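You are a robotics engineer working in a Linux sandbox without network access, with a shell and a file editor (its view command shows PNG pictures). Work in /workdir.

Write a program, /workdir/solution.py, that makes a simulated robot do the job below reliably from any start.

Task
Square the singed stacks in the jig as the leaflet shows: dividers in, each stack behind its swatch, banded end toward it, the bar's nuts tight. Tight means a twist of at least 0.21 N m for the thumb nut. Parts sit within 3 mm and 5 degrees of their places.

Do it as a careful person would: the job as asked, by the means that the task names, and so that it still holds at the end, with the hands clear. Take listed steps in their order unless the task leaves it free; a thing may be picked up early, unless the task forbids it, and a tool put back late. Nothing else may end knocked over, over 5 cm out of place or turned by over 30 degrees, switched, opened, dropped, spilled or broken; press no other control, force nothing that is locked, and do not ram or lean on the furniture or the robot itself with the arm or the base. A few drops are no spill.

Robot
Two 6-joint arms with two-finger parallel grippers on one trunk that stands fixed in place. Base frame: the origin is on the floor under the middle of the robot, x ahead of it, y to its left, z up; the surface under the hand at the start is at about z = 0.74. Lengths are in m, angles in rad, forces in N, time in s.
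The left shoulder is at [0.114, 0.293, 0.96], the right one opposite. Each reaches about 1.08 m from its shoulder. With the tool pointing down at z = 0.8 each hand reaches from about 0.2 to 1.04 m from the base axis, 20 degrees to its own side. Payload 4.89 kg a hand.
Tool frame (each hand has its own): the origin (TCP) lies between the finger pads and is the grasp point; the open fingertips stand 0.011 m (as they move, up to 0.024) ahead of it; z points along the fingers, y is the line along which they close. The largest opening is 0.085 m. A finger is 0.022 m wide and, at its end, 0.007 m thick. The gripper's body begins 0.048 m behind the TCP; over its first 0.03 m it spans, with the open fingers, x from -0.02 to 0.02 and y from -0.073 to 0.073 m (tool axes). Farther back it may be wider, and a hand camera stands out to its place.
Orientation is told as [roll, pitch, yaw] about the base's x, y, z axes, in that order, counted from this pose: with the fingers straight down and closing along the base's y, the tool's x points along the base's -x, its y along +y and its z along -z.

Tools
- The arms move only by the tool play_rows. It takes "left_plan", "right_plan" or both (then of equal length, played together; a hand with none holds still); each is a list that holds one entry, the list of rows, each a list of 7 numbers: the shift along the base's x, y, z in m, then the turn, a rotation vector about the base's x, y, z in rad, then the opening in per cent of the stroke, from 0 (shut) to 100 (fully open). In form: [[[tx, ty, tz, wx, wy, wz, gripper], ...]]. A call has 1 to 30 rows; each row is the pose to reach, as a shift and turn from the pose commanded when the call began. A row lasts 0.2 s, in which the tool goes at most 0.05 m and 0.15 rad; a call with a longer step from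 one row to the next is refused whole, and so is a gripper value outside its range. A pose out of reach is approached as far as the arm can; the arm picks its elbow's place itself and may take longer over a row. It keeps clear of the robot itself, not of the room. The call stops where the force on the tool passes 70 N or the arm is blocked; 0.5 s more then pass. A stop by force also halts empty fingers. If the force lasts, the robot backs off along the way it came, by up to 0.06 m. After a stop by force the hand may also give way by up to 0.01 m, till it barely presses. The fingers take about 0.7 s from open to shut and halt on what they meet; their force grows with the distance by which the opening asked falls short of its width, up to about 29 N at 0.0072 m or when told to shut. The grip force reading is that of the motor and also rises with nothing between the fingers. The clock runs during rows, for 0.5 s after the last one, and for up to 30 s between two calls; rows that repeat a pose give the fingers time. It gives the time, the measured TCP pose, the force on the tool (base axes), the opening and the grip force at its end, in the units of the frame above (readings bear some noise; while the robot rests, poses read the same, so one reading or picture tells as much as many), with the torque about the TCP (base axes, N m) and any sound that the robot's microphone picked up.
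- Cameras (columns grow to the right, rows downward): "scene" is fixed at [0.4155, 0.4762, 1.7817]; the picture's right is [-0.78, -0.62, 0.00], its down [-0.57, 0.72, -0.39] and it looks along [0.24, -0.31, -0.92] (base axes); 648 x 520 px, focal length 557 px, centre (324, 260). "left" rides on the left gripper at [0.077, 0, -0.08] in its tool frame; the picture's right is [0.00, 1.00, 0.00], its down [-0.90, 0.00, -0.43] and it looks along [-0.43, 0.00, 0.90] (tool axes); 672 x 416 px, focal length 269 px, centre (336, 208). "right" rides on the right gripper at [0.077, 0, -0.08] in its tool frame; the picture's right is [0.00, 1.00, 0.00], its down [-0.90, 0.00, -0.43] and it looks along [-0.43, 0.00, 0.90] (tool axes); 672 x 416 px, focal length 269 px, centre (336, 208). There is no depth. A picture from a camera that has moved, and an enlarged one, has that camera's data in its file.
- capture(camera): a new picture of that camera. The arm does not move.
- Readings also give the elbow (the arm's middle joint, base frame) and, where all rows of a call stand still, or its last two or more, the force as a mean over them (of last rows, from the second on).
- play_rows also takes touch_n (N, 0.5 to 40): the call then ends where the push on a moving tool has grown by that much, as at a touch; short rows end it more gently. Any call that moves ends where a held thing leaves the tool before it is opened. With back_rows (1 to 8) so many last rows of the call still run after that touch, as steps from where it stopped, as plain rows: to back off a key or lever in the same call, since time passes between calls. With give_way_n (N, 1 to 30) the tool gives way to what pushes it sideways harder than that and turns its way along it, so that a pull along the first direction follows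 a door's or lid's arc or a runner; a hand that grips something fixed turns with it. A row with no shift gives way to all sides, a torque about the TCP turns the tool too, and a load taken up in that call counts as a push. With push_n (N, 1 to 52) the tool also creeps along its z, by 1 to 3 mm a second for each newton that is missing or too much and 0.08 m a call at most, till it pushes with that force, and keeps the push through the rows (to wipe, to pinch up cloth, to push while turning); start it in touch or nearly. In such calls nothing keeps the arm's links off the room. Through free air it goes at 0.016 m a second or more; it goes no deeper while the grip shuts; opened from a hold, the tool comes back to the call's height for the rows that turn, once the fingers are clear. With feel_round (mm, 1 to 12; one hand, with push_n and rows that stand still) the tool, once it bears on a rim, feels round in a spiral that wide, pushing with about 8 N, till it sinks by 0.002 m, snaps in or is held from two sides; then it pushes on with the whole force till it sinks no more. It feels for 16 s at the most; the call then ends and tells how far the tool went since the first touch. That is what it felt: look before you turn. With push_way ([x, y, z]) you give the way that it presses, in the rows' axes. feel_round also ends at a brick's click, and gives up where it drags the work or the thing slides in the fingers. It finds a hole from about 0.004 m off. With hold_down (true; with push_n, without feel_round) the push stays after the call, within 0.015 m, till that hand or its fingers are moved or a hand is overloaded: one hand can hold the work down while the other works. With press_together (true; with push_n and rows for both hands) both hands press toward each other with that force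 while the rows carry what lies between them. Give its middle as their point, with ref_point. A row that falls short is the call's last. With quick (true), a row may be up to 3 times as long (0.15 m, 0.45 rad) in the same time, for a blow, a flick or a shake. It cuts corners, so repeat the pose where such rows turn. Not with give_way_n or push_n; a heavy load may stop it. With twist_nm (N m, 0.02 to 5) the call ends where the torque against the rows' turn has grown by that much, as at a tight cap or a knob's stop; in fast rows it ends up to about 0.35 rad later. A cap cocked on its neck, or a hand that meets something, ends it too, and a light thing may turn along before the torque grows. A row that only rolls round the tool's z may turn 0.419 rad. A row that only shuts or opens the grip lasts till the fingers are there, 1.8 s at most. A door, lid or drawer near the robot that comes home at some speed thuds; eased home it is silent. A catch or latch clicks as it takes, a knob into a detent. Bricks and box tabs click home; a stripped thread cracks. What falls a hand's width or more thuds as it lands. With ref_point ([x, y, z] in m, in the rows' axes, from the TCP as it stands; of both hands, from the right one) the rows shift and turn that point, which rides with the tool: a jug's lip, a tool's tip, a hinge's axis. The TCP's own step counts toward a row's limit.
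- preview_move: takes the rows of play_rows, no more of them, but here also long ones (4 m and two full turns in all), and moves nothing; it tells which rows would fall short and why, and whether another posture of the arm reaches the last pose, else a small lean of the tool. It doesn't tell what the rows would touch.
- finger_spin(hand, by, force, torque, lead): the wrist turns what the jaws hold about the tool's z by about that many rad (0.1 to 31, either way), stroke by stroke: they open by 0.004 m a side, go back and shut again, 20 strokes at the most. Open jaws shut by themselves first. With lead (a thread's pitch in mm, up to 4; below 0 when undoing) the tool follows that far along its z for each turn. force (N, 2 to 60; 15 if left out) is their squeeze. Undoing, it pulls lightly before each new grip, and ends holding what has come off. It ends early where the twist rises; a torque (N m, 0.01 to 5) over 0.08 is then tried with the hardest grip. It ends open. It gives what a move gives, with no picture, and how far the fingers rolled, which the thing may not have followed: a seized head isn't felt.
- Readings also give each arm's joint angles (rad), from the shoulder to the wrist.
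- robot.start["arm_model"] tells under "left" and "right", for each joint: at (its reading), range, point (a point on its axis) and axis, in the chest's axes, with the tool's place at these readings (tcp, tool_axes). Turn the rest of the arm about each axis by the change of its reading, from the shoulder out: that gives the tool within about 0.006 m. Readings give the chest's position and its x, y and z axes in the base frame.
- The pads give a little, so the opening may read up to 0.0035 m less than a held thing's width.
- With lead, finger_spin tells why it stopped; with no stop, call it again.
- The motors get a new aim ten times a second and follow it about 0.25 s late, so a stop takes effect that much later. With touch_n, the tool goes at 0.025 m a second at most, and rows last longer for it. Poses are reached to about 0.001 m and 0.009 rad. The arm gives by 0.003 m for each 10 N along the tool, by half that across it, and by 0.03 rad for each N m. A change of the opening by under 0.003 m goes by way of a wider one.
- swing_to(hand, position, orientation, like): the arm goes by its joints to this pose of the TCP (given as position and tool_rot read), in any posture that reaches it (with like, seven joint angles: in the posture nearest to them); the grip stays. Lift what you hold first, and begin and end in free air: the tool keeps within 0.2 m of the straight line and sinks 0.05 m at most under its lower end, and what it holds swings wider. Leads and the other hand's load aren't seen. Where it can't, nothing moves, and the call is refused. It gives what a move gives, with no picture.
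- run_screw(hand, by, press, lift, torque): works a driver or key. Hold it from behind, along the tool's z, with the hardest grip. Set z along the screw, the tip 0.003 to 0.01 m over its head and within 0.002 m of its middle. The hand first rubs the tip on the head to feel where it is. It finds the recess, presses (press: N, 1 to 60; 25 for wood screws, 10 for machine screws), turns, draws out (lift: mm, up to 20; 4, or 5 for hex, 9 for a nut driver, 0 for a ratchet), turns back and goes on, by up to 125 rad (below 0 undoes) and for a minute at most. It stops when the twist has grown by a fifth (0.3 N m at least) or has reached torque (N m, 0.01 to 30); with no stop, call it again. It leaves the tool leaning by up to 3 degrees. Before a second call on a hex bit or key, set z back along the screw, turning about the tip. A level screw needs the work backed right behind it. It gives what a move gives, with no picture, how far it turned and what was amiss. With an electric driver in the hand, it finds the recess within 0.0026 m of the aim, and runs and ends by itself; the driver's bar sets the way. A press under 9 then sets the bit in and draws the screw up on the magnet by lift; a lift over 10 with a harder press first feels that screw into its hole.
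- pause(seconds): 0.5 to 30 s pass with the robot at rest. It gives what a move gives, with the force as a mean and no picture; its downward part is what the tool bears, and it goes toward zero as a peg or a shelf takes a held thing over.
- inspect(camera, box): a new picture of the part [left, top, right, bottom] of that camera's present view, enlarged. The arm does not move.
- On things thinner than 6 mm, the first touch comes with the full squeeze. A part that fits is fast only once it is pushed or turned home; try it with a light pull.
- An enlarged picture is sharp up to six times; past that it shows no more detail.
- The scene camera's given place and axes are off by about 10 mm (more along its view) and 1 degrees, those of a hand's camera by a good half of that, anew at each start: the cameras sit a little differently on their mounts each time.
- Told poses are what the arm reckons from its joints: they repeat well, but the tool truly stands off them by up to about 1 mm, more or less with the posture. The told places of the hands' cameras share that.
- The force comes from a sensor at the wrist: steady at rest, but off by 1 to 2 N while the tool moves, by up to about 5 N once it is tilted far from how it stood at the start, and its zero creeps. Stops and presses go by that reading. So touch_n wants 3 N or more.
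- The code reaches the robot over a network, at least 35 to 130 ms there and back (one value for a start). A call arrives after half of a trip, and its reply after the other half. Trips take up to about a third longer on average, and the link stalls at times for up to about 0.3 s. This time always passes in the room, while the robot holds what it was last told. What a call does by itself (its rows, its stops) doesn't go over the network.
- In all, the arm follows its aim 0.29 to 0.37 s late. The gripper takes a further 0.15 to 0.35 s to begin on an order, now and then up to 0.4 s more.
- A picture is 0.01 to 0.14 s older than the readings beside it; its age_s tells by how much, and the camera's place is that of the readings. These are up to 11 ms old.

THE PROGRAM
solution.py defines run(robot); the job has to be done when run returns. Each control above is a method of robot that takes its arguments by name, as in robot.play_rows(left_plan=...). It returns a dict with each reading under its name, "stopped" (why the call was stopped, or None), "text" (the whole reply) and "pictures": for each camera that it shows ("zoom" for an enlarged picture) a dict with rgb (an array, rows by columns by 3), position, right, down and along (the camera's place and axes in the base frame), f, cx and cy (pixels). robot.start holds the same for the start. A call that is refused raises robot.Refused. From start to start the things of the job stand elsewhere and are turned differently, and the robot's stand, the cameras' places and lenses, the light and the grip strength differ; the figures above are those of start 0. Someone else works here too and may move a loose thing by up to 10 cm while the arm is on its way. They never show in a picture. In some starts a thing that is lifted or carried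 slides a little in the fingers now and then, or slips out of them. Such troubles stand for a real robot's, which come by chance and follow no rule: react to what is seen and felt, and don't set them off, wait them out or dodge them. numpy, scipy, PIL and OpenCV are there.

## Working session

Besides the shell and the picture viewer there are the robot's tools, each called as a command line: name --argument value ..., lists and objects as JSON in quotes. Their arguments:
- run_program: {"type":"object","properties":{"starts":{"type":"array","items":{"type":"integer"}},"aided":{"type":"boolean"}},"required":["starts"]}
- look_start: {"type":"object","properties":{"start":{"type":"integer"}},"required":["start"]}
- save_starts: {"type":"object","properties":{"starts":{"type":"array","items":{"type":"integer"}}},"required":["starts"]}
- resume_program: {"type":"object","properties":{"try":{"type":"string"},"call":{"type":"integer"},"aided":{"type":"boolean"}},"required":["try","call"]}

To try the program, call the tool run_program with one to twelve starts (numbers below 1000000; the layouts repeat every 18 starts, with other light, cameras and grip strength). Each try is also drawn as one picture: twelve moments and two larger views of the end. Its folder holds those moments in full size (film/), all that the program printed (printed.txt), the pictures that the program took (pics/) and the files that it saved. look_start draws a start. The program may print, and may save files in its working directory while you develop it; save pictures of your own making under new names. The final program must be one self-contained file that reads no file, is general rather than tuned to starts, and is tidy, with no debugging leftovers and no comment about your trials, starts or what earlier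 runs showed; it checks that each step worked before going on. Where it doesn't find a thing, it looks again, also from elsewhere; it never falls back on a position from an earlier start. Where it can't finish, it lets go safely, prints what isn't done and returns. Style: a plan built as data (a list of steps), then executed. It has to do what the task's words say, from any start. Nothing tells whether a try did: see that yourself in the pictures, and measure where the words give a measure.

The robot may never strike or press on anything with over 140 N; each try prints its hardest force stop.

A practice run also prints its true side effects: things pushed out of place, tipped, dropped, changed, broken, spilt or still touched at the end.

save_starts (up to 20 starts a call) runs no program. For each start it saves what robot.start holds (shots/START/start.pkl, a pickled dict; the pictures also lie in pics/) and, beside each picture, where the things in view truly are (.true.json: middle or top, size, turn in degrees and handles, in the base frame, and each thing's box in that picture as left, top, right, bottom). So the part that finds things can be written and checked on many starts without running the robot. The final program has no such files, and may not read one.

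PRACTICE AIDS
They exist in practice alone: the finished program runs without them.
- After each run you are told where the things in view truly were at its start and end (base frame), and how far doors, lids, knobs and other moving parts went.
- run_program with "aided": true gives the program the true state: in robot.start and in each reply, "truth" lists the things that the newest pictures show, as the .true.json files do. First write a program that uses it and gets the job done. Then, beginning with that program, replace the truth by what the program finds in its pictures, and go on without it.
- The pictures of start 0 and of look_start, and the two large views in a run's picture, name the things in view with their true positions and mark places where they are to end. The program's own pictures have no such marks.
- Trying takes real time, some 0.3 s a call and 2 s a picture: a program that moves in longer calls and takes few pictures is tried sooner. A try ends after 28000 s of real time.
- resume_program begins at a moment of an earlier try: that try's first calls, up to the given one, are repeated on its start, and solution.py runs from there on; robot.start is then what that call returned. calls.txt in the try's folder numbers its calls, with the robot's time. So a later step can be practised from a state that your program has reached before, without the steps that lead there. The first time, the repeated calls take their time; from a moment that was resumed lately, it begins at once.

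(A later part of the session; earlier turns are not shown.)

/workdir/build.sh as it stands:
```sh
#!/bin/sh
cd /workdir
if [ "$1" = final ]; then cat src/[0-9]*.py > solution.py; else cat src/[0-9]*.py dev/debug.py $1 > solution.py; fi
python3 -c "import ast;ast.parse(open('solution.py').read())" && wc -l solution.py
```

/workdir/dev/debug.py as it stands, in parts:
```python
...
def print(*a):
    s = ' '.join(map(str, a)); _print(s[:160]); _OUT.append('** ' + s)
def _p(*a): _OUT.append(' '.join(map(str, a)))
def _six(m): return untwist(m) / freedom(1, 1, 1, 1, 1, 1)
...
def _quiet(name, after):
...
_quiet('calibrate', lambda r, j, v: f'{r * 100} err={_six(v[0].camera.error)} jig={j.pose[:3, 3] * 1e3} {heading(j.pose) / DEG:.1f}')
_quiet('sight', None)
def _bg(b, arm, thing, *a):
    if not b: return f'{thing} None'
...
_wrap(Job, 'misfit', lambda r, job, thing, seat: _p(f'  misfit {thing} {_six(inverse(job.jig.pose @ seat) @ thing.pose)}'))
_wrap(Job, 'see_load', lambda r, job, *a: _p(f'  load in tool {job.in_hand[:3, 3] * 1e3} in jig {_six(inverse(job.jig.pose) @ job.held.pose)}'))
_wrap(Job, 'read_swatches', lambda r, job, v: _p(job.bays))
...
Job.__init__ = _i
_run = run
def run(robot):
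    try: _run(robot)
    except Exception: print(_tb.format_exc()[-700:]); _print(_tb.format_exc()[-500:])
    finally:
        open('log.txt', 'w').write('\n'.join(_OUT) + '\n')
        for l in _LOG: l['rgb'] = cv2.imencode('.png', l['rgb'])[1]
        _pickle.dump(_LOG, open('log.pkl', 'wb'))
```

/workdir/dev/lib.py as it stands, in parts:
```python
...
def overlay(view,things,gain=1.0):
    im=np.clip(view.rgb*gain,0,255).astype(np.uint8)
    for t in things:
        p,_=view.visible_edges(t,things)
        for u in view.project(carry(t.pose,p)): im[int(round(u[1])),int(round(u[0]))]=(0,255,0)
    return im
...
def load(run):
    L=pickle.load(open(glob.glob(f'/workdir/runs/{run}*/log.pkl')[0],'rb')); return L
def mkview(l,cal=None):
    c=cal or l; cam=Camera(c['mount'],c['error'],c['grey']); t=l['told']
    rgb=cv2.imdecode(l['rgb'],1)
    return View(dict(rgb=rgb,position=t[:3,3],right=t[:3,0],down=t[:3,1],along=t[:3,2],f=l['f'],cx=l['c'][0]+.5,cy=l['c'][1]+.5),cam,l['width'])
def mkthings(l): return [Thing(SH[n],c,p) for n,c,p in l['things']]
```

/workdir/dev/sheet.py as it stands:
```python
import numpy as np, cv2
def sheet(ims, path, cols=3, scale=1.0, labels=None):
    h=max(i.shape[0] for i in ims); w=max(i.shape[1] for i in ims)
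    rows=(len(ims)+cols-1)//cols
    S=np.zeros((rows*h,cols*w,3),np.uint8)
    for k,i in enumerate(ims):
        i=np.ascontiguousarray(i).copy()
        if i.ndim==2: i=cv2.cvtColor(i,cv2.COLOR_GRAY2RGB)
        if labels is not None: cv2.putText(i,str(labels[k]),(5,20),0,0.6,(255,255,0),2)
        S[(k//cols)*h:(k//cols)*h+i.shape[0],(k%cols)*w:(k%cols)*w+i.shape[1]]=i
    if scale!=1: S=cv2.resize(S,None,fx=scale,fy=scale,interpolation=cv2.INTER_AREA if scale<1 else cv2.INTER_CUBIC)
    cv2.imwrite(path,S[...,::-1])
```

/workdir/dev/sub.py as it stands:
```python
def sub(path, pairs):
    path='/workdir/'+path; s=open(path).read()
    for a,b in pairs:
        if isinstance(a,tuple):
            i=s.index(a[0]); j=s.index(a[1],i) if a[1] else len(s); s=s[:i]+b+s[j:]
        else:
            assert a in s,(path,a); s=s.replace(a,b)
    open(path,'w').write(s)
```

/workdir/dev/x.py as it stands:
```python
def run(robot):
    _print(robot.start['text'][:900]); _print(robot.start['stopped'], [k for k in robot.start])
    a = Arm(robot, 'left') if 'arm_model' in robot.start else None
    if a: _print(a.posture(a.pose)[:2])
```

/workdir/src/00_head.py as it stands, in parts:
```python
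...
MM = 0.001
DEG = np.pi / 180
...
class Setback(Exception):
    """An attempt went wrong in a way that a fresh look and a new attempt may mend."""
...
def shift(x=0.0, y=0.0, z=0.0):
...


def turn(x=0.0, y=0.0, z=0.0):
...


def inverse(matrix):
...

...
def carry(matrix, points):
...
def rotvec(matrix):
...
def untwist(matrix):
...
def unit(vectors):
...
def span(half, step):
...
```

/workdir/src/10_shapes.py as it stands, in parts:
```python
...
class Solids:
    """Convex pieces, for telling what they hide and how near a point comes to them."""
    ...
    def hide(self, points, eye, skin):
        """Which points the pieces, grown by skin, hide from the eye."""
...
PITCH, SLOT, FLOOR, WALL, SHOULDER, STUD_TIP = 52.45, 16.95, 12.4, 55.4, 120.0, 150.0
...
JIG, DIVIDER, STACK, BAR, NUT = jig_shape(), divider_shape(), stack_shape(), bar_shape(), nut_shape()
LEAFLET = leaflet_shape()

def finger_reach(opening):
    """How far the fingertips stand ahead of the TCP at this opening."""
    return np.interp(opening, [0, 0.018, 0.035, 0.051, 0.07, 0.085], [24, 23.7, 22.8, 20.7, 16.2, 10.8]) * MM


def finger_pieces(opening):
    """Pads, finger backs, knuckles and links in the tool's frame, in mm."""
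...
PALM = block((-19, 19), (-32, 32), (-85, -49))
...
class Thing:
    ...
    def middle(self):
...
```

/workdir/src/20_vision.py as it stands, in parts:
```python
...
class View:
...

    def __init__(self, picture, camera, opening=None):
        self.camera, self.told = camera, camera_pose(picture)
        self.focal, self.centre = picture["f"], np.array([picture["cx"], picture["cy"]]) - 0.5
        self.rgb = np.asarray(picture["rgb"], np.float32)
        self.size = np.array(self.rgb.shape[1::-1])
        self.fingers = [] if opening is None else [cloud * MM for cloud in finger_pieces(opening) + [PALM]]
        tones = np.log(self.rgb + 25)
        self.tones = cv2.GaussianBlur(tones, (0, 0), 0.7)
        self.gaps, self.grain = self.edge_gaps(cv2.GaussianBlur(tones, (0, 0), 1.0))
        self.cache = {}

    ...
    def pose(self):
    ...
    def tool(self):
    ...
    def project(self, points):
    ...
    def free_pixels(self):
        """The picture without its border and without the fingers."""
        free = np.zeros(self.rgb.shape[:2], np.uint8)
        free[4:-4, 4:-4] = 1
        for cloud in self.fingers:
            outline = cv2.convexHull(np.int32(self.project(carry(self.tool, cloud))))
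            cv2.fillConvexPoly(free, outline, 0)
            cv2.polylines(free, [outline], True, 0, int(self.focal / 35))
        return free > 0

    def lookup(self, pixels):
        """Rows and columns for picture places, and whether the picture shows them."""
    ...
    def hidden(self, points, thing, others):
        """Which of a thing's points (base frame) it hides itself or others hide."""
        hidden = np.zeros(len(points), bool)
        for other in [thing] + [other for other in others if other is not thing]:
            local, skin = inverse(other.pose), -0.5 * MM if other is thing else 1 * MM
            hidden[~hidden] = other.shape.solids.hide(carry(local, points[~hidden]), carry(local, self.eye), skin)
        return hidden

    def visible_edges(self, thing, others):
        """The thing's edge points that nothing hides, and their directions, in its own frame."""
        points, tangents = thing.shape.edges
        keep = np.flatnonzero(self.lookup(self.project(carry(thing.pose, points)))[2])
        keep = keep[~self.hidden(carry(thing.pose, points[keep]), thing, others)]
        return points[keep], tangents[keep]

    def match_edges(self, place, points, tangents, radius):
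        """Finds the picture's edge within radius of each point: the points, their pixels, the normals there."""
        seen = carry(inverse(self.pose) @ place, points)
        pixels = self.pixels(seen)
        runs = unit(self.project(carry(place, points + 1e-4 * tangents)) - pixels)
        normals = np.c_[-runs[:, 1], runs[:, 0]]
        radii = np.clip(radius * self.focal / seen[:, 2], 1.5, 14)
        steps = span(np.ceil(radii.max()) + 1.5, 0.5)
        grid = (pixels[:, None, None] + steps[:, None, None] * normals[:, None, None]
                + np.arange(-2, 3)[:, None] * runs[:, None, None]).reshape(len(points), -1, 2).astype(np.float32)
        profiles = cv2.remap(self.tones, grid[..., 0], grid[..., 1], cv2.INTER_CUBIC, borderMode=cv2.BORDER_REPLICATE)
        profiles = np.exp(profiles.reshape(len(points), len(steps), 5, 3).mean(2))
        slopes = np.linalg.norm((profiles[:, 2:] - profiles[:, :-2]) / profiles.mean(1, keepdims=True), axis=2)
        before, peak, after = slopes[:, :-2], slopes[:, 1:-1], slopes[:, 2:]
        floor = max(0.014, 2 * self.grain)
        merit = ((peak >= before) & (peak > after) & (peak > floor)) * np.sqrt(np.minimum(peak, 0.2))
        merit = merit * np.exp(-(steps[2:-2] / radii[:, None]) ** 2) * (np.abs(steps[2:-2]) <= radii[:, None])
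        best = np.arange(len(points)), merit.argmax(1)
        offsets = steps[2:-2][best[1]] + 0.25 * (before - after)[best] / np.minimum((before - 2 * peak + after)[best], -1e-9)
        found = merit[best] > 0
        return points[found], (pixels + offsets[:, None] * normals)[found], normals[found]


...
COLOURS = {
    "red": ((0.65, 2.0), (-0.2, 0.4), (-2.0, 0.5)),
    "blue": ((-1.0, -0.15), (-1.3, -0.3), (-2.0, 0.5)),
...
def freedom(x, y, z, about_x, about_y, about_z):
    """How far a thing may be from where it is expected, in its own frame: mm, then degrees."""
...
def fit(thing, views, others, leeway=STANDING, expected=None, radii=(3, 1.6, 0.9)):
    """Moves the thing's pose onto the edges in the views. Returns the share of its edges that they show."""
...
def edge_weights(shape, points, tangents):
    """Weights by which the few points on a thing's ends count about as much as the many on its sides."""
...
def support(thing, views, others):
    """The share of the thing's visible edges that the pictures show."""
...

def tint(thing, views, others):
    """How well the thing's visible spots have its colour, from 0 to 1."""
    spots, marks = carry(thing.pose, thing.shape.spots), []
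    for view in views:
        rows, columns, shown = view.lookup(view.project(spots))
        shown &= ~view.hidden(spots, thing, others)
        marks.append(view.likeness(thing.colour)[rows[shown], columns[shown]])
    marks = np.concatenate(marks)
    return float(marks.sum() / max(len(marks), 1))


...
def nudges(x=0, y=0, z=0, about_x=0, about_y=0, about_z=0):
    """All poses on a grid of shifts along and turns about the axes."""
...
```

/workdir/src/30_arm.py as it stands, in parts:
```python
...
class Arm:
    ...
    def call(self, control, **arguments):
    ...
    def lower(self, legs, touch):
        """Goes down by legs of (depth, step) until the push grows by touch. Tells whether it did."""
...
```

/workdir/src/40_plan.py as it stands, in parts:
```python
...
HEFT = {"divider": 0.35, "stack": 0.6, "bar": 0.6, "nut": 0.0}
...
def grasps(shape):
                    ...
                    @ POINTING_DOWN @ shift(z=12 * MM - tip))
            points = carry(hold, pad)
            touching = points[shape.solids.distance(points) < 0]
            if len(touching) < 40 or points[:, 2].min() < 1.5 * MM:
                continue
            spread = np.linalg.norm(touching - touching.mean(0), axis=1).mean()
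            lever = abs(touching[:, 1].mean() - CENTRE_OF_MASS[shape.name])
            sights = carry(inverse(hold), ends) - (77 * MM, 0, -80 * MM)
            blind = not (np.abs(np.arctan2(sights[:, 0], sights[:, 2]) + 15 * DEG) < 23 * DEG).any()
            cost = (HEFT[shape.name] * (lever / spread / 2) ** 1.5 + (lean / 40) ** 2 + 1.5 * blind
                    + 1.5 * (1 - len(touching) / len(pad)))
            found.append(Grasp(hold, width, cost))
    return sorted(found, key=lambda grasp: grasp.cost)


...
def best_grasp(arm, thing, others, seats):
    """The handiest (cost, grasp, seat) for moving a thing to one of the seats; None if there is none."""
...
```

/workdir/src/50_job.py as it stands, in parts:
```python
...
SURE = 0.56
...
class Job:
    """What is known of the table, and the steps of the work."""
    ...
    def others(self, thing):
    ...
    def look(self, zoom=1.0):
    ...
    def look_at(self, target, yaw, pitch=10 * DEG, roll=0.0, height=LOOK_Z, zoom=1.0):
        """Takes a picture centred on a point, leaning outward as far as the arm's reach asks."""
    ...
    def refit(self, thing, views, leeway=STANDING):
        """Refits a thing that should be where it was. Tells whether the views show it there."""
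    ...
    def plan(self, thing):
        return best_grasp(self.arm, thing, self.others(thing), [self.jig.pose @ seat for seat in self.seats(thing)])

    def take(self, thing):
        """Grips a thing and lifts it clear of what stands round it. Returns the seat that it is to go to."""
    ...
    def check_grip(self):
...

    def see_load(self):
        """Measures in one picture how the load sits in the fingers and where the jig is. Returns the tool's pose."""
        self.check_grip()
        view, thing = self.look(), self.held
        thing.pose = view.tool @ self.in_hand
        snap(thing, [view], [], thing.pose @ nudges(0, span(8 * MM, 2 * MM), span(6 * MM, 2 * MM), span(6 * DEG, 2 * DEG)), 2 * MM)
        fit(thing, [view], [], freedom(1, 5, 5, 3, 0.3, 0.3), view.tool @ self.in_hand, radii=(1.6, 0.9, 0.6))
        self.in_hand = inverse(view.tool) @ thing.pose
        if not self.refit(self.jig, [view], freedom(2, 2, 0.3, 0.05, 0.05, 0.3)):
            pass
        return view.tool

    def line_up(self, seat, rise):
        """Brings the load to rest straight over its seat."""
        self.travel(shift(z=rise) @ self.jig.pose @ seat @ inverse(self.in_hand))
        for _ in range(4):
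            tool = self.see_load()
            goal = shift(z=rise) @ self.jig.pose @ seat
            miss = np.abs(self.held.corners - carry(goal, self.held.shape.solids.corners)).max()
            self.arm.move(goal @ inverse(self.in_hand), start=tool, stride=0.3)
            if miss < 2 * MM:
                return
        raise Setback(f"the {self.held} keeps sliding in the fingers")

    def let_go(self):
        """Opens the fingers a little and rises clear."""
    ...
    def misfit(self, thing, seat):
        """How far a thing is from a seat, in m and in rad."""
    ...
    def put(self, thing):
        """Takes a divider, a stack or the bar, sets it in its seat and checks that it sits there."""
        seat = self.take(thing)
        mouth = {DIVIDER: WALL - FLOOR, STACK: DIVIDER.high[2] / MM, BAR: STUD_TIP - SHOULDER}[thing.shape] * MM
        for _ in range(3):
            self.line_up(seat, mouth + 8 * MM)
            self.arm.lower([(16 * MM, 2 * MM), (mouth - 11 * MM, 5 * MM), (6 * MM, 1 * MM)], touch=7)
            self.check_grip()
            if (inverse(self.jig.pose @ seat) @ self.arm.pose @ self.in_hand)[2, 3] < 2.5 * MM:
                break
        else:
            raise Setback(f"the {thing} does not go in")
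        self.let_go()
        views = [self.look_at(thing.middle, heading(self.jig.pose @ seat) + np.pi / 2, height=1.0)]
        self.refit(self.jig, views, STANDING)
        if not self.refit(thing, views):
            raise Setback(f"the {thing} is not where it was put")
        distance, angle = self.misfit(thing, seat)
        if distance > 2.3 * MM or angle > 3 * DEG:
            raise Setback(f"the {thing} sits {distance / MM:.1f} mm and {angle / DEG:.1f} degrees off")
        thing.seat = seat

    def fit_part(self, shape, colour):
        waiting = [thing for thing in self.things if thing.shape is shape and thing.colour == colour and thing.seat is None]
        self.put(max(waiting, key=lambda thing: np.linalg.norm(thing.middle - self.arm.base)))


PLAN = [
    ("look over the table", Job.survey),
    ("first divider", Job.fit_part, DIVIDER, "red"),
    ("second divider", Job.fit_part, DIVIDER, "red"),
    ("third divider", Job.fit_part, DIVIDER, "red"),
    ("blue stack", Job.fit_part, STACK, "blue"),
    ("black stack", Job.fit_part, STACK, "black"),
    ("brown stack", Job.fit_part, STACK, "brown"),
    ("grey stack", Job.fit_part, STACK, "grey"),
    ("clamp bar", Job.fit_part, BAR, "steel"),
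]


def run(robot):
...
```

```bash
cd /workdir && cut -c1-190 runs/011_start3/log.txt | tail -n +33
```

```text
  detect 0.3s brass nut 0.94[772.2 455.7 757.7]-2 0.93[772.2 455.7 757.7]3 0.91[869.9 585.9 757.6]-1 0.90[869.9 585.9 757.6]0
  detect 7.6s steel bar 1.00[401.5 -86.9 755.5]47 0.52[808.3 -35.4 749.1]143 0.51[873.8  51.3 747.6]143 0.50[800.1 -49.2 747. ]144
  detect 4.2s white leaflet 0.58[927.4 -75.8 875.3]-126 0.58[927.5 -76.6 876.1]-127 0.54[931.2 -77.3 872.2]-125 0.34[953.5 -25.3 874. ]-127
  best_grasp 0.8s red divider cost=1.8 tip y=32 z=43 lean=-20 cam=0.9
   [24] t=99 play l [30]  p=[966.2 516.3 902.1] w=85.2 F=[-0.5  0.7  0.8] T=[-7. -2. -3.]  
   [25] t=102 play l [7]  p=[993.9 569.  879.5] w=85.2 F=[-0.6  0.1  0. ] T=[ 2. -7.  1.]  
   [26] pic 11
  fit red divider v[11] sup=0.93 tint=1.00 d=[ 0.4 -0.5 -0.5 -0.1  0.1  0.1]
   [27] t=104 play l [3]  p=[993.7 569.3 878.8] w=25.2 F=[-0.2  0.   0.1] T=[ 3.  0. -1.]  
   [28] t=105 play l [4]  p=[993.7 569.3 878.8] w=25.2 F=[-0.3  0.   0. ] T=[ 1. -1. -1.]  
   [29] t=109 play l [14] {'touch_n': 6} p=[993.8 568.8 813.9] w=25.2 F=[-0.3  0.2  0.5] T=[ 2. -1.  0.]  
   [30] t=111 play l [4]  p=[993.9 569.  813.8] w=16.0 F=[0.4 0.5 0.6] T=[ 9. -1.  4.]  
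   [31] t=113 play l [5]  p=[994.  569.3 833.5] w=16.0 F=[ 0.2 -0.1 -1.5] T=[ 7.  8. -2.]  
   [32] t=118 play l [21]  p=[768.6 220.3 869.2] w=16.0 F=[-0.5  0.  -0.7] T=[8. 0. 2.]  
   [33] pic 12
  fit red divider v[12] sup=0.71 tint=0.84 d=[-0.5 -0.3  2.4 -0.9 -0.2 -0.1]
  fit wooden jig v[12] sup=0.90 tint=1.00 d=[ 0.1 -0.3 -0.1  0.  -0.   0. ]
  load in tool [-12.   -0.5  73.6] in jig [ -52.1   -2.8   64.4   -0.8   -1.7 -180. ]
   [34] t=120 play l [3]  p=[769.7 220.1 867.2] w=16.0 F=[-0.7  0.  -1.2] T=[ 6. -4.  3.]  
   [35] pic 13
  fit red divider v[13] sup=0.93 tint=0.85 d=[-0.2  0.5  1.5 -1.  -0.   0.1]
  fit wooden jig v[13] sup=0.90 tint=1.00 d=[-0.2  0.2 -0.1  0.  -0.   0. ]
  load in tool [-15.1  -0.7  75.4] in jig [ -52.1    2.8   62.4   -0.1    1.5 -179.9]
   [36] t=122 play l [3]  p=[768.7 221.6 868.8] w=16.0 F=[-0.1 -0.2 -1.2] T=[9. 4. 0.]  
   [37] pic 14
  fit red divider v[14] sup=0.90 tint=0.82 d=[ 0.  -0.1 -0.1  0.   0.   0. ]
  fit wooden jig v[14] sup=0.91 tint=1.00 d=[ 0.2 -0.  -0.   0.  -0.  -0. ]
  load in tool [-15.1  -0.7  75.5] in jig [ -52.5    0.3   63.5   -0.     0.1 -179.9]
   [38] t=124 play l [3]  p=[768.7 221.5 868.8] w=16.0 F=[-0.2 -0.1 -1.2] T=[8. 3. 1.]  
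   [39] t=129 play l [21] {'touch_n': 7} p=[769.  221.6 819.1] w=16.0 F=[ 0.  -0.1  1.1] T=[8. 2. 0.] stopped in row 21 (left hand): the force on the tool changed by as much as was asked; th
   [40] t=131 play l [4]  p=[769.  221.6 819.1] w=21.2 F=[-0.3  0.3  0.2] T=[-1. -3. -1.]  
   [41] t=132 play l [5]  p=[768.6 221.6 863.4] w=21.2 F=[-0.1  0.1 -0.1] T=[ 2.  1. -2.]  
   [42] t=135 play l [4]  p=[768.7 221.6 863.3] w=85.2 F=[-0.6 -0.3  0. ] T=[ 7. -6.  2.]  
   [43] t=142 play l [30]  p=[804.2 184.8 975.8] w=85.2 F=[-0.4  0.  -0.9] T=[-2. -5. -1.]  
   [44] t=144 play l [9]  p=[812.2 176.9 999.5] w=85.2 F=[-0.8  0.5 -0.3] T=[ -7. -10.  -1.]  
   [45] pic 15
  fit wooden jig v[15] sup=0.89 tint=1.00 d=[-0.4  0.3  0.6 -0.1 -0.2 -0. ]
  fit red divider v[15] sup=0.84 tint=1.00 d=[ 0.3 -0.2 -0.4  0.  -0.  -0.2]
  misfit red divider [ 0.3 -0.   0.1  0.1 -0.3  0. ]
  best_grasp 0.2s red divider cost=1.7 tip y=-30 z=48 lean=0 cam=-1.0
   [46] t=149 play l [15]  p=[943.7 413.1 878.4] w=85.2 F=[-0.3 -0.3  0. ] T=[ 3. -4.  0.]  
   [47] pic 16
  fit red divider v[16] sup=0.95 tint=0.82 d=[ 0.9 -0.2 -0.4 -0.   0.  -0. ]
   [48] t=151 play l [3]  p=[947.  414.4 878.6] w=24.4 F=[-0.5  0.3 -0.4] T=[-5. -6.  1.]  
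   [49] t=153 play l [4]  p=[947.  414.4 878.7] w=24.4 F=[-0.4  0.3 -0.3] T=[-5. -6.  0.]  
   [50] t=156 play l [12] {'touch_n': 6} p=[946.8 414.  819.6] w=24.4 F=[-0.2  0.8  0.1] T=[-12.  -2.   2.]  
   [51] t=158 play l [4]  p=[946.7 413.9 819.6] w=16.0 F=[-0.7 -0.1  0.1] T=[-13.  -1.   2.]  
   [52] t=160 play l [5]  p=[946.7 414.1 839.7] w=16.0 F=[-0.4  0.1 -2.4] T=[-6. -9. -1.]  
   [53] t=164 play l [18]  p=[781.2 134.5 874.9] w=16.0 F=[-0.6  0.2 -1.6] T=[ -7. -11.   0.]  
   [54] pic 17
  fit red divider v[17] sup=0.88 tint=0.50 d=[ 0.5 -0.2  5.5 -0.3  0.1  0.1]
  fit wooden jig v[17] sup=0.85 tint=1.00 d=[-0.4  0.1 -0.5 -0.   0.   0.1]
  load in tool [-37.2  -0.5  65.8] in jig [  1.1  -8.3  69.1  -0.5   9.2 179.8]
   [55] t=166 play l [5]  p=[783.1 133.9 873. ] w=16.0 F=[-0.3  0.1 -1.4] T=[-4. -6.  0.]  
   [56] pic 18
  fit red divider v[18] sup=1.00 tint=0.47 d=[ 0.1  0.3  0.   0.5  0.2 -0.1]
  fit wooden jig v[18] sup=0.90 tint=1.00 d=[ 0.1 -0.1  0.1 -0.   0.  -0.1]
  load in tool [-29.9  -0.6  70.6] in jig [ -0.3   8.   59.6  -0.4  -8.5 179.7]
   [57] t=168 play l [5]  p=[781.1 134.4 873.7] w=16.0 F=[ 0.1  0.3 -1.5] T=[-8. -1.  1.]  
   [58] pic 19
  fit red divider v[19] sup=0.96 tint=0.43 d=[ 0.  -0.1 -0.1 -0.1 -0.   0. ]
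  fit wooden jig v[19] sup=0.83 tint=1.00 d=[-0. -0.  0.  0.  0.  0.]
  load in tool [-29.7  -0.7  70.6] in jig [  0.1  -0.2  62.9   0.5  -0.4 179.9]
   [59] t=170 play l [3]  p=[781.3 134.3 874.2] w=16.0 F=[-0.2  0.4 -1.1] T=[-9. -5.  1.]  
   [60] t=175 play l [21] {'touch_n': 7} p=[781.6 134.2 825. ] w=16.0 F=[-0.1  0.   0.4] T=[ 1. -5.  1.] stopped in row 21 (left hand): the force on the tool changed by as much as was asked;
   [61] t=177 play l [4]  p=[781.6 134.2 825.1] w=21.2 F=[-0.3  0.5 -0.5] T=[-8. -5.  1.]  
   [62] t=179 play l [5]  p=[781.7 134.1 861.1] w=21.2 F=[ 0.   0.4 -1. ] T=[-7. -1. -2.]  
   [63] t=182 play l [4]  p=[781.7 134.1 861.1] w=85.2 F=[-0.2  0.4 -0.9] T=[-7. -3. -1.]  
   [64] t=184 play l [10]  p=[ 776.   140.1 1000.3] w=85.2 F=[-0.5  0.6 -0.5] T=[-8. -8. -2.]  
   [65] pic 20
  fit wooden jig v[20] sup=0.90 tint=1.00 d=[ 0.4 -0.2  0.  -0.   0.   0. ]
  fit red divider v[20] sup=0.82 tint=1.00 d=[-1.4  1.  -0.6 -0.  -0.  -0. ]
  misfit red divider [-0.2 -0.1  1.2  0.  -0.1 -0. ]
  best_grasp 0.1s red divider cost=1.3 tip y=16 z=48 lean=-10 cam=1.0
   [66] t=192 play l [30]  p=[545.9  31.5 895.2] w=85.2 F=[0.3 0.5 0.3] T=[-6.  4. -2.]  
   [67] t=194 play l [7]  p=[513.5  16.6 879.8] w=85.2 F=[-0.5  0.5 -0.2] T=[-6. -6. -1.]  
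   [68] pic 21
  fit red divider v[21] sup=0.96 tint=1.00 d=[-0.   0.  -0.6 -0.1  0.1 -0. ]
   [69] t=196 play l [3]  p=[513.5  16.6 879.7] w=24.8 F=[-0.7  0.7 -0.4] T=[ -9. -11.  -1.]  
   [70] t=198 play l [4]  p=[513.5  16.6 879.7] w=24.8 F=[-0.4  0.6 -0.4] T=[-8. -6. -2.]  
   [71] t=201 play l [13] {'touch_n': 6} p=[513.9  16.4 819.5] w=24.8 F=[-0.7  0.  -0.1] T=[  1. -10.   1.]  
   [72] t=204 play l [4]  p=[513.9  16.5 819.5] w=16.0 F=[-0.4  0.6 -0.3] T=[-1. -8.  1.]  
   [73] t=205 play l [5]  p=[513.7  16.5 839.1] w=16.0 F=[-0.6 -0.4 -1.6] T=[ 7. -7.  1.]  
   [74] t=209 play l [16]  p=[708.  132.6 875.5] w=16.0 F=[-0.4  0.3 -1. ] T=[-2. -3. -1.]  
   [75] pic 22
  fit red divider v[22] sup=0.82 tint=0.99 d=[-0.4 -0.9  0.6 -1.  -0.  -0.3]
  fit wooden jig v[22] sup=0.92 tint=1.00 d=[ 0.4 -0.2  0.   0.   0.  -0.1]
  load in tool [-3.7 -0.4 76.2] in jig [ 53.3  -2.9  60.9   0.2  -4.9 179.6]
   [76] t=211 play l [4]  p=[713.3 128.6 878.8] w=16.0 F=[-0.7  0.5 -1.8] T=[-6. -9. -1.]  
   [77] pic 23
  fit red divider v[23] sup=0.81 tint=1.00 d=[ 0.  -0.3 -0.6 -0.1  0.  -0.1]
  fit wooden jig v[23] sup=0.91 tint=1.00 d=[-0.   0.3  0.1  0.   0.   0. ]
  load in tool [-3.9 -0.4 76.9] in jig [ 52.6  -0.1  62.8  -0.1  -0.2 179.6]
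   [78] t=213 play l [3]  p=[713.3 128.5 879.8] w=16.0 F=[-0.6  0.5 -1.9] T=[-7. -8. -1.]  
   [79] t=218 play l [21] {'touch_n': 7} p=[713.4 128.5 827.2] w=16.0 F=[-1.7  1.1  3.1] T=[-23. -29. -20.]  
   [80] t=220 play l [4]  p=[713.7 128.5 825. ] w=21.2 F=[-0.4 -0.1 -0.4] T=[ 2. -6.  1.]  
   [81] t=222 play l [4]  p=[713.6 128.6 857.9] w=21.2 F=[-0.6  0.1 -0.9] T=[ -3. -10.  -1.]  
   [82] t=224 play l [4]  p=[713.6 128.6 857.9] w=85.2 F=[-0.9  0.5 -0.9] T=[ -8. -14.  -2.]  
   [83] t=231 play l [30]  p=[734.6 105.9 979.2] w=85.2 F=[-0.5  0.  -1.2] T=[-1. -8. -1.]  
   [84] t=234 play l [8]  p=[ 738.5  101.7 1000.6] w=85.2 F=[-0.4  0.1 -0.8] T=[-2. -6. -1.]  
   [85] pic 24
  fit wooden jig v[24] sup=0.91 tint=1.00 d=[-0.2  0.2 -0.3  0.  -0.  -0. ]
  fit red divider v[24] sup=0.80 tint=1.00 d=[-0.4 -1.4 -0.6 -0.  -0.  -0.1]
  misfit red divider [ 0.1 -0.8 -4.1  0.1 -0.   0.1]
** third divider the red divider sits 4.2 mm and 0.2 degrees off
```

```bash
cd /workdir/dev && python3 - <<'E'
from lib import *
L=load('011_start3'); ims=[]
for i in (12,17,22,24):
    l=L[i]; V=mkview(l); T=mkthings(l)
    if l['held'] is not None: T[l['held']].pose=V.tool@l['in_hand']
    im=overlay(V,T,1.3); im[cv2.Canny(np.uint8(V.free_pixels())*255,50,100)>0]=(255,0,255); ims.append(im)
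sheet(ims,'../tmp/a.png',2)
E
```

```text
(no output)
```

View /workdir/tmp/a.png

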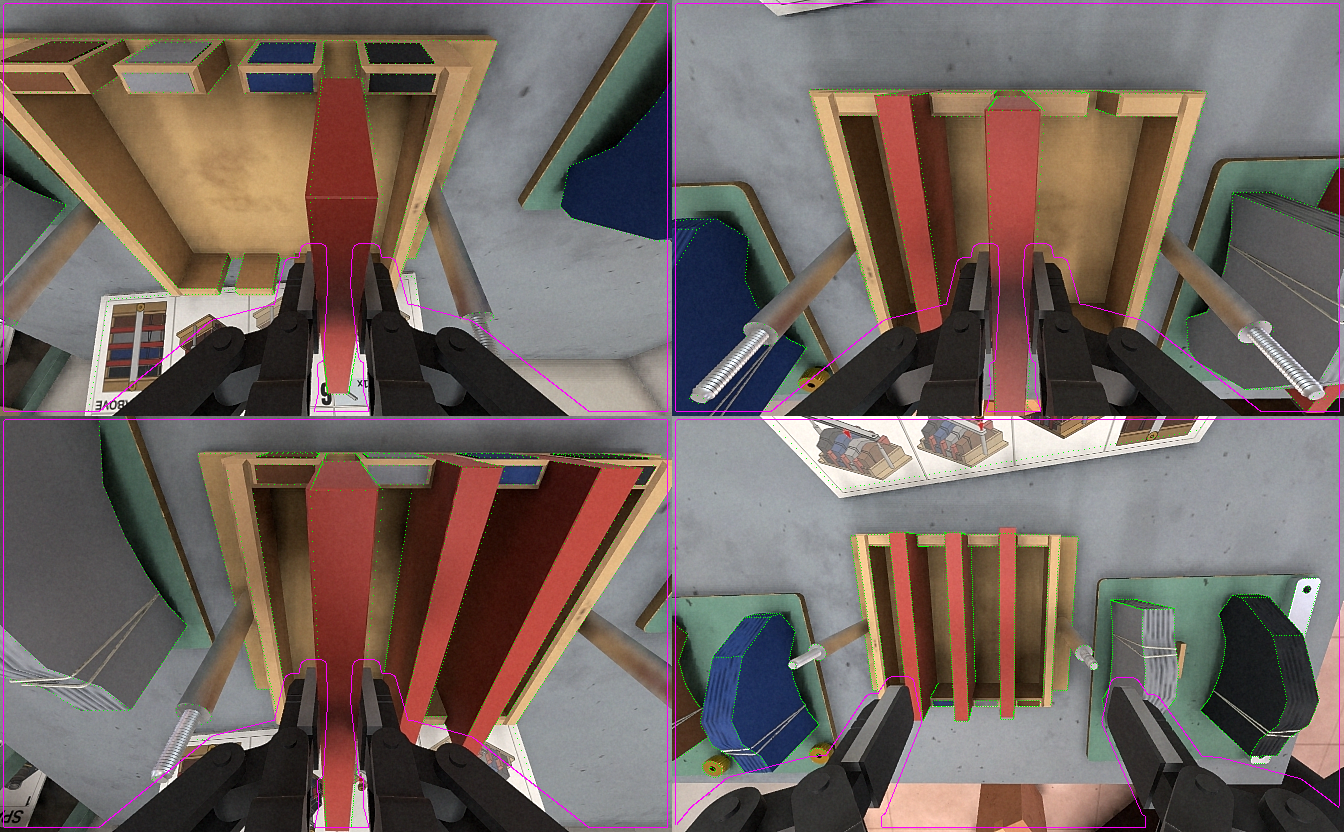

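```bash
cd /workdir/dev && python3 - <<'E'
from sub import sub
sub('src/20_vision.py',[
('''        self.fingers = [] if opening is None else [cloud * MM for cloud in finger_pieces(opening) + [PALM]]
''','''        self.hand = Solids(finger_pieces(opening + 3 * MM) + [PALM])
'''),
('opening=None):','opening):'),
('''        free = np.zeros(self.rgb.shape[:2], np.uint8)
        free[4:-4, 4:-4] = 1
        for cloud in self.fingers:
            outline = cv2.convexHull(np.int32(self.project(carry(self.tool, cloud))))
            cv2.fillConvexPoly(free, outline, 0)
            cv2.polylines(free, [outline], True, 0, int(self.focal / 35))
        return free > 0
''','''        free = np.zeros(self.rgb.shape[:2], np.uint8)
        free[4:-4, 4:-4] = 1
        for cloud in self.hand.clouds:
            cv2.fillConvexPoly(free, cv2.convexHull(np.int32(self.project(carry(self.tool, cloud)))), 0)
        return free > 0
'''),
('''        hidden = np.zeros(len(points), bool)
        for other in [thing] + [other for other in others if other is not thing]:
            local, skin = inverse(other.pose), -0.5 * MM if other is thing else 1 * MM
            hidden[~hidden] = other.shape.solids.hide(carry(local, points[~hidden]), carry(local, self.eye), skin)
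''','''        hidden = np.zeros(len(points), bool)
        screens = [(thing.shape.solids, thing.pose, -0.5 * MM), (self.hand, self.tool, 1 * MM)]
        for solids, place, grown in screens + [(other.shape.solids, other.pose, 1 * MM) for other in others if other is not thing]:
            local = inverse(place)
            hidden[~hidden] = solids.hide(carry(local, points[~hidden]), carry(local, self.eye), grown)
'''),
('''        keep = np.flatnonzero(self.lookup(self.project(carry(thing.pose, points)))[2])
''','''        pixels = self.project(carry(thing.pose, points))
        keep = np.flatnonzero(((pixels > 3) & (pixels < self.size - 4)).all(1))
'''),
('"red": ((0.65, 2.0)','"red": ((0.55, 2.0)'),
])
E
cat > t8.py <<'E'
from lib import *
six=lambda m: untwist(m)/freedom(1,1,1,1,1,1)
L=load('011_start3'); ims=[]
for grp in ((12,13,14),(17,18,19),(22,23)):
  ih=L[grp[0]]['in_hand']
  for i in grp:
    l=L[i]; V=mkview(l); T=mkthings(l); t=T[l['held']]; o=''
    for st in (pose(),turn(x=0.05),turn(x=-0.05),shift(z=0.003)):
        t.pose=V.tool@st@ih if False else V.tool@turn(y=rotvec(st)[0])@shift(z=st[2,3])@ih
        q=fit(t,[V],[],freedom(1,8,8,6,0.3,0.3),V.tool@ih,radii=(4,3,1.6,0.9,0.5))
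        o+=' %.2f%s'%(q,np.round(six(inverse(V.tool@ih)@t.pose)[:4],1))
    print(i,o)
    if i==grp[0]: ims.append(cv2.resize(overlay(V,[t],1.3)[:,236:436],None,fx=2,fy=2,interpolation=cv2.INTER_NEAREST))
sheet(ims,'../tmp/a.png',3)
E
python3 t8.py
```

```text
12  0.90[-0.7 -0.2 -0.4  0.1] 0.90[-0.7 -0.2 -0.4  0.1] 0.87[-0.7  0.  -0.5 -0. ] 0.87[-0.7  0.  -0.5 -0. ]
13  0.93[-0.7 -0.2 -0.3  0.1] 0.93[-0.7 -0.2 -0.3  0.1] 0.91[-0.7  0.  -0.5 -0. ] 0.91[-0.7  0.  -0.5 -0.1]
14  0.90[-0.7 -0.2 -0.4  0.1] 0.90[-0.7 -0.2 -0.4  0.1] 0.87[-0.7  0.  -0.5 -0. ] 0.87[-0.7  0.  -0.5 -0. ]
17  0.94[ 0.7 -0.2  0.5  0.2] 0.94[ 0.7 -0.2  0.5  0.2] 0.94[ 0.7 -0.2  0.5  0.2] 0.94[ 0.7 -0.2  0.5  0.2]
18  1.00[ 0.7 -0.2  0.3  0.2] 1.00[ 0.7 -0.2  0.3  0.2] 0.90[0.8 6.6 0.3 5.4] 1.00[ 0.7 -0.2  0.3  0.2]
19  0.96[ 0.8 -0.3  0.4  0.1] 0.96[ 0.8 -0.3  0.4  0.1] 0.94[0.8 6.6 0.8 5.4] 0.96[ 0.8 -0.3  0.4  0.1]
22  0.92[-0.7  0.3 -0.3 -0. ] 0.92[-0.7  0.3 -0.3 -0. ] 0.92[-0.7  0.3 -0.3 -0. ] 0.92[-0.7  0.3 -0.3 -0. ]
23  0.95[-0.6  0.4 -0.3  0. ] 0.94[-0.6  0.5 -0.3  0.1] 0.95[-0.6  0.4 -0.3  0. ] 0.95[-0.6  0.4 -0.3  0. ]
```

View /workdir/tmp/a.png

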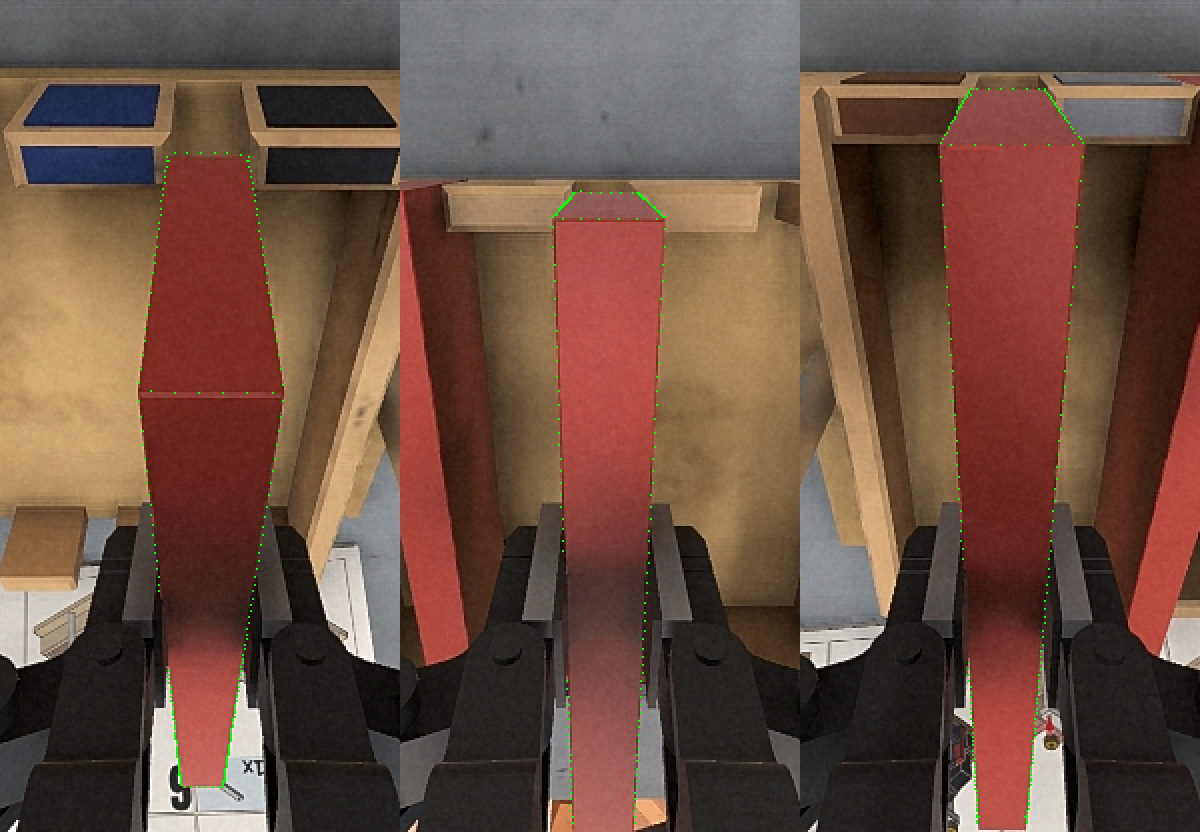

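```bash
cd /workdir/dev && python3 - <<'E'
from sub import sub
sub('src/20_vision.py',[
(('    def match_edges','        before, peak'),'''    def contrasts(self, place, points, tangents, steps):
        """For edge points: their pixels, their normals, and the picture's contrast at steps (px) along those."""
        pixels = self.project(carry(place, points))
        runs = unit(self.project(carry(place, points + 1e-4 * tangents)) - pixels)
        normals = np.c_[-runs[:, 1], runs[:, 0]]
        grid = (pixels[:, None, None] + steps[:, None, None] * normals[:, None, None]
                + np.arange(-2, 3)[:, None] * runs[:, None, None]).reshape(len(points), -1, 2).astype(np.float32)
        profiles = cv2.remap(self.tones, grid[..., 0], grid[..., 1], cv2.INTER_CUBIC, borderMode=cv2.BORDER_REPLICATE)
        profiles = np.exp(profiles.reshape(len(points), len(steps), 5, 3).mean(2))
        return pixels, normals, np.linalg.norm((profiles[:, 2:] - profiles[:, :-2]) / profiles.mean(1, keepdims=True), axis=2)

    def match_edges(self, place, points, tangents, radius):
        """Finds the picture's edge within radius of each point: the points, their pixels, the normals there."""
        radii = np.clip(radius * self.focal / carry(inverse(self.pose) @ place, points)[:, 2], 1.5, 14)
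        steps = span(np.ceil(radii.max()) + 1.5, 0.5)
        pixels, normals, slopes = self.contrasts(place, points, tangents, steps)
'''),
('def tint(','''def crispness(thing, views, others):
    """How strong the pictures' contrast is right on the thing's visible edges, from 0 to 1."""
    strength = total = 0
    for view in views:
        points, tangents = view.visible_edges(thing, others)
        if len(points):
            slopes = view.contrasts(thing.pose, points, tangents, span(0.5, 0.5))[2][:, 0]
            weights = edge_weights(thing.shape, points, tangents)
            strength, total = strength + weights @ np.sqrt(np.minimum(slopes / 0.25, 1)), total + weights.sum()
    return float(strength / max(total, 15))


def best_fit(thing, views, others, starts, leeway):
    """Fits the thing from each of several starts and keeps the crispest result. Returns its support."""
    expected, results = thing.pose, []
    for start in [expected, *starts]:
        thing.pose = start
        share = fit(thing, views, others, leeway, expected, radii=(4, 2, 1, 0.6))
        strayed = np.linalg.norm(thing.corners - carry(expected, thing.shape.solids.corners), axis=1).mean()
        results.append((crispness(thing, views, others) - 0.03 * min(strayed / (3 * MM), 1), share, thing.pose))
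    _, share, thing.pose = max(results, key=lambda result: result[0])
    return share


def tint('''),
])
E
cat > t8.py <<'E'
from lib import *
six=lambda m: untwist(m)/freedom(1,1,1,1,1,1)
L=load('011_start3'); rng=np.random.default_rng(1)
for grp in ((12,),(17,18),(22,)):
  ih=L[grp[0]]['in_hand']
  for i in grp:
    l=L[i]; V=mkview(l); T=mkthings(l); t=T[l['held']]; o=''
    for k in range(6):
        t0=time.time()
        d=rng.uniform(-1,1,3)*[0.009,0.008,0.12]*(k>0); guess=shift(d[0],0,d[1])@turn(y=d[2])@ih; t.pose=V.tool@guess
        q=best_fit(t,[V],[],V.tool@nudges(x=span(6*MM,6*MM),z=span(6*MM,6*MM),about_y=span(5*DEG,5*DEG))@guess,freedom(1,15,15,10,0.3,0.3))
        o+=' %.2f/%.2f%s'%(q,crispness(t,[V],[]),np.round(six(inverse(V.tool@ih)@t.pose)[1:4],1))
    print(i,'%.1fs'%(time.time()-t0),o)
l=L[24]; V=mkview(l); T=mkthings(l); t=T[1]; t=min([u for u in T if u.shape is DIVIDER],key=lambda u:u.middle[0])
seat=T[0].pose@shift(PITCH*MM,0,FLOOR*MM)@turn(z=np.pi); t.pose=seat
print(best_fit(t,[V],T,seat@nudges(y=span(10*MM,5*MM),z=[0,5*MM]),freedom(3,10,3,2,0.5,1)),six(inverse(seat)@t.pose))
E
python3 t8.py
```

```text
12 1.1s  0.90/0.92[-0.2 -0.4  0.1] 0.90/0.92[-0.2 -0.4  0.1] 0.90/0.92[-0.2 -0.4  0.1] 0.91/0.92[-0.2 -0.4  0.1] 0.90/0.92[-0.3 -0.4  0.1] 0.88/0.92[ 0.  -0.5 -0. ]
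17 0.9s  0.96/0.92[-3.  -0.2  1.9] 0.94/0.86[-0.2  0.5  0.2] 0.96/0.92[-3.  -0.2  1.9] 0.94/0.86[-0.2  0.5  0.2] 0.96/0.92[-3.  -0.2  1.9] 0.96/0.92[-3.  -0.2  1.9]
18 0.9s  0.90/0.87[6.6 0.4 5.4] 1.00/0.84[-0.2  0.2  0.2] 0.90/0.87[6.6 0.4 5.3] 1.00/0.84[-0.2  0.2  0.2] 0.90/0.87[6.6 0.4 5.4] 1.00/0.84[-0.2  0.2  0.2]
22 1.0s  0.92/0.89[ 0.3 -0.3 -0. ] 0.92/0.89[ 0.3 -0.3 -0. ] 0.92/0.89[ 0.3 -0.3 -0. ] 0.91/0.89[ 0.4 -0.3  0. ] 0.92/0.89[ 0.3 -0.3 -0. ] 0.92/0.89[ 0.3 -0.3 -0. ]
0.9381696581840515 [ 0.3  -3.56 -1.63  0.85  0.02  0.03]
```

```bash
cd /workdir/dev && python3 - <<'E'
from sub import sub
sub('src/40_plan.py',[
('''            blind = not (np.abs(np.arctan2(sights[:, 0], sights[:, 2]) + 15 * DEG) < 23 * DEG).any()
            cost = (HEFT[shape.name] * (lever / spread / 2) ** 1.5 + (lean / 40) ** 2 + 1.5 * blind
''','''            angles = np.arctan2(sights[:, 0], sights[:, 2]) / DEG
            blind = (angles.max() > 8) + 0.3 * (angles.min() < -60)
            cost = (HEFT[shape.name] * (lever / spread / 2) ** 1.5 + (lean / 40) ** 2 + 1.5 * blind
''')])
sub('src/50_job.py',[
(('    def see_load','    def line_up'),'''    def see_load(self):
        """Measures in one picture how the load sits in the fingers and where the jig is. Returns the tool's pose."""
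        self.check_grip()
        view, thing = self.look(), self.held
        thing.pose = expected = view.tool @ self.in_hand
        leeway = freedom(1, 5, 3, 0.3, 0.3, 0.3) if thing.shape is NUT else freedom(1, 5, 5, 3, 0.3, 0.3)
        if fit(thing, [view], [], leeway, radii=(1.6, 0.9, 0.6)) < 0.8:
            thing.pose = expected
            slides = nudges(x=span(6 * MM, 6 * MM), z=span(6 * MM, 6 * MM), about_y=span(5 * DEG, 5 * DEG))
            best_fit(thing, [view], [], view.tool @ slides @ self.in_hand, freedom(1, 15, 15, 10, 0.3, 0.3))
        self.in_hand = inverse(view.tool) @ thing.pose
        if not self.refit(self.jig, [view], freedom(2, 2, 0.3, 0.05, 0.05, 0.3)):
            pass
        return view.tool

'''),
(('        self.let_go()\n        views','    def fit_part'),'''        self.let_go()
        self.check_seat(thing, seat)

    def check_seat(self, thing, seat):
        """Looks from two heights whether a thing sits in its seat."""
        yaw = np.arctan2(-self.arm.pose[0, 1], self.arm.pose[1, 1])
        views = [self.look(), self.look_at(thing.middle, yaw, height=1.02)]
        self.refit(self.jig, views)
        thing.pose = self.jig.pose @ seat
        starts = thing.pose @ nudges(y=span(5 * MM, 5 * MM), z=[0, 5 * MM])
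        if best_fit(thing, views, self.things, starts, freedom(3, 10, 3, 1.5, 1, 1)) < SURE:
            raise Setback(f"the {thing} is not where it was put")
        distance, angle = self.misfit(thing, seat)
        if distance > 2.3 * MM or angle > 3 * DEG:
            raise Setback(f"the {thing} sits {distance / MM:.1f} mm and {angle / DEG:.1f} degrees off")
        thing.seat = seat

    def screw(self, nut):
        seat = self.take(nut)
        self.line_up(seat, STUD_TIP * MM - seat[2, 3] + 5 * MM)
        self.arm.lower([(12 * MM, 0.5 * MM)], touch=4)
        for _ in range(5):
            self.arm.call("finger_spin", hand="left", by=25, lead=1.25, torque=0.3)
            print(self.arm.reply["text"][-900:])
        self.let_go()
        self.check_seat(nut, seat)

'''),
('''        self.put(max(waiting, key=lambda thing: np.linalg.norm(thing.middle - self.arm.base)))''',
'''        (self.screw if shape is NUT else self.put)(max(waiting, key=lambda thing: np.linalg.norm(thing.middle - self.arm.base)))'''),
('''    ("clamp bar", Job.fit_part, BAR, "steel"),
''','''    ("clamp bar", Job.fit_part, BAR, "steel"),
    ("first thumb nut", Job.fit_part, NUT, "brass"),
    ("second thumb nut", Job.fit_part, NUT, "brass"),
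'''),
('''        return best_grasp(self.arm, thing, self.others(thing), [self.jig.pose @ seat for seat in self.seats(thing)])''',
'''        angles = np.arange(0, 360, 30 if thing.shape is NUT else 360) * DEG
        seats = [self.jig.pose @ seat @ turn(z=angle) for seat in self.seats(thing) for angle in angles]
        return best_grasp(self.arm, thing, self.others(thing), seats)'''),
])
sub('dev/debug.py',[
("in jig {_six(inverse(job.jig.pose) @ job.held.pose)}","in jig {(inverse(job.jig.pose) @ job.held.middle.reshape(3,1).tolist().__add__([[1]]))[:3,0] * 1e3} tilt {np.arcsin(job.held.pose[2, 1]) / DEG:.1f}"),
("_quiet('sight', None)","_quiet('sight', None)\n_quiet('best_fit', lambda r, t, v, o, *a: f'{t} v{[x.n for x in v]} sup={r:.2f} crisp={crispness(t, v, o):.2f}')"),
("_run = run\n",'''_STATES = {}; _RESUME = None
def _save(job, key):
    _STATES[key] = dict(calls=_N[0], cam=(job.camera.mount, job.camera.error, job.camera.grey), bays=job.bays, opening=job.arm.opening,
                        things=[(t.shape.name, t.colour, t.pose, t.seat) for t in job.things])
    _p(f'== step {key} at call {_N[0]}')
def _restore(job, S):
    job.camera.mount, job.camera.error, job.camera.grey = S['cam']; job.bays = S['bays']; job.arm.opening = S['opening']; job.mounts = []
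    sh = {s.name: s for s in (JIG, DIVIDER, STACK, BAR, NUT, LEAFLET)}
    job.things = [Thing(sh[n], c, p, s) for n, c, p, s in S['things']]; job.jig = job.things[0]; _N[0] = S['calls']
def _stepper(k, step):
    def g(job, *a):
        if _RESUME and k < _RESUME[0]: return
        if _RESUME and k == _RESUME[0]: _restore(job, _RESUME[1])
        _save(job, k); return step(job, *a)
    return g
PLAN = [(e[0], _stepper(k, e[1]), *e[2:]) for k, e in enumerate(PLAN)]
_run = run
'''),
("        _pickle.dump(_LOG, open('log.pkl', 'wb'))","        _pickle.dump(_LOG, open('log.pkl', 'wb')); _pickle.dump(_STATES, open('states.pkl', 'wb'))"),
])
E
cat > resume.py <<'E'
import sys,pickle,glob,os,base64
run,k=sys.argv[1],int(sys.argv[2])
S=pickle.load(open(glob.glob(f'/workdir/runs/{run}*/states.pkl')[0],'rb'))[k]
extra=open(sys.argv[3]).read() if len(sys.argv)>3 else ''
open('/workdir/dev/x.py','w').write(f"import base64\n_RESUME=({k},_pickle.loads(base64.b64decode({base64.b64encode(pickle.dumps(S))!r})))\n"+extra)
os.system('/workdir/build.sh dev/x.py'); print('call',S['calls'])
E
cd .. && ./build.sh
```

```text
1399 solution.py
```

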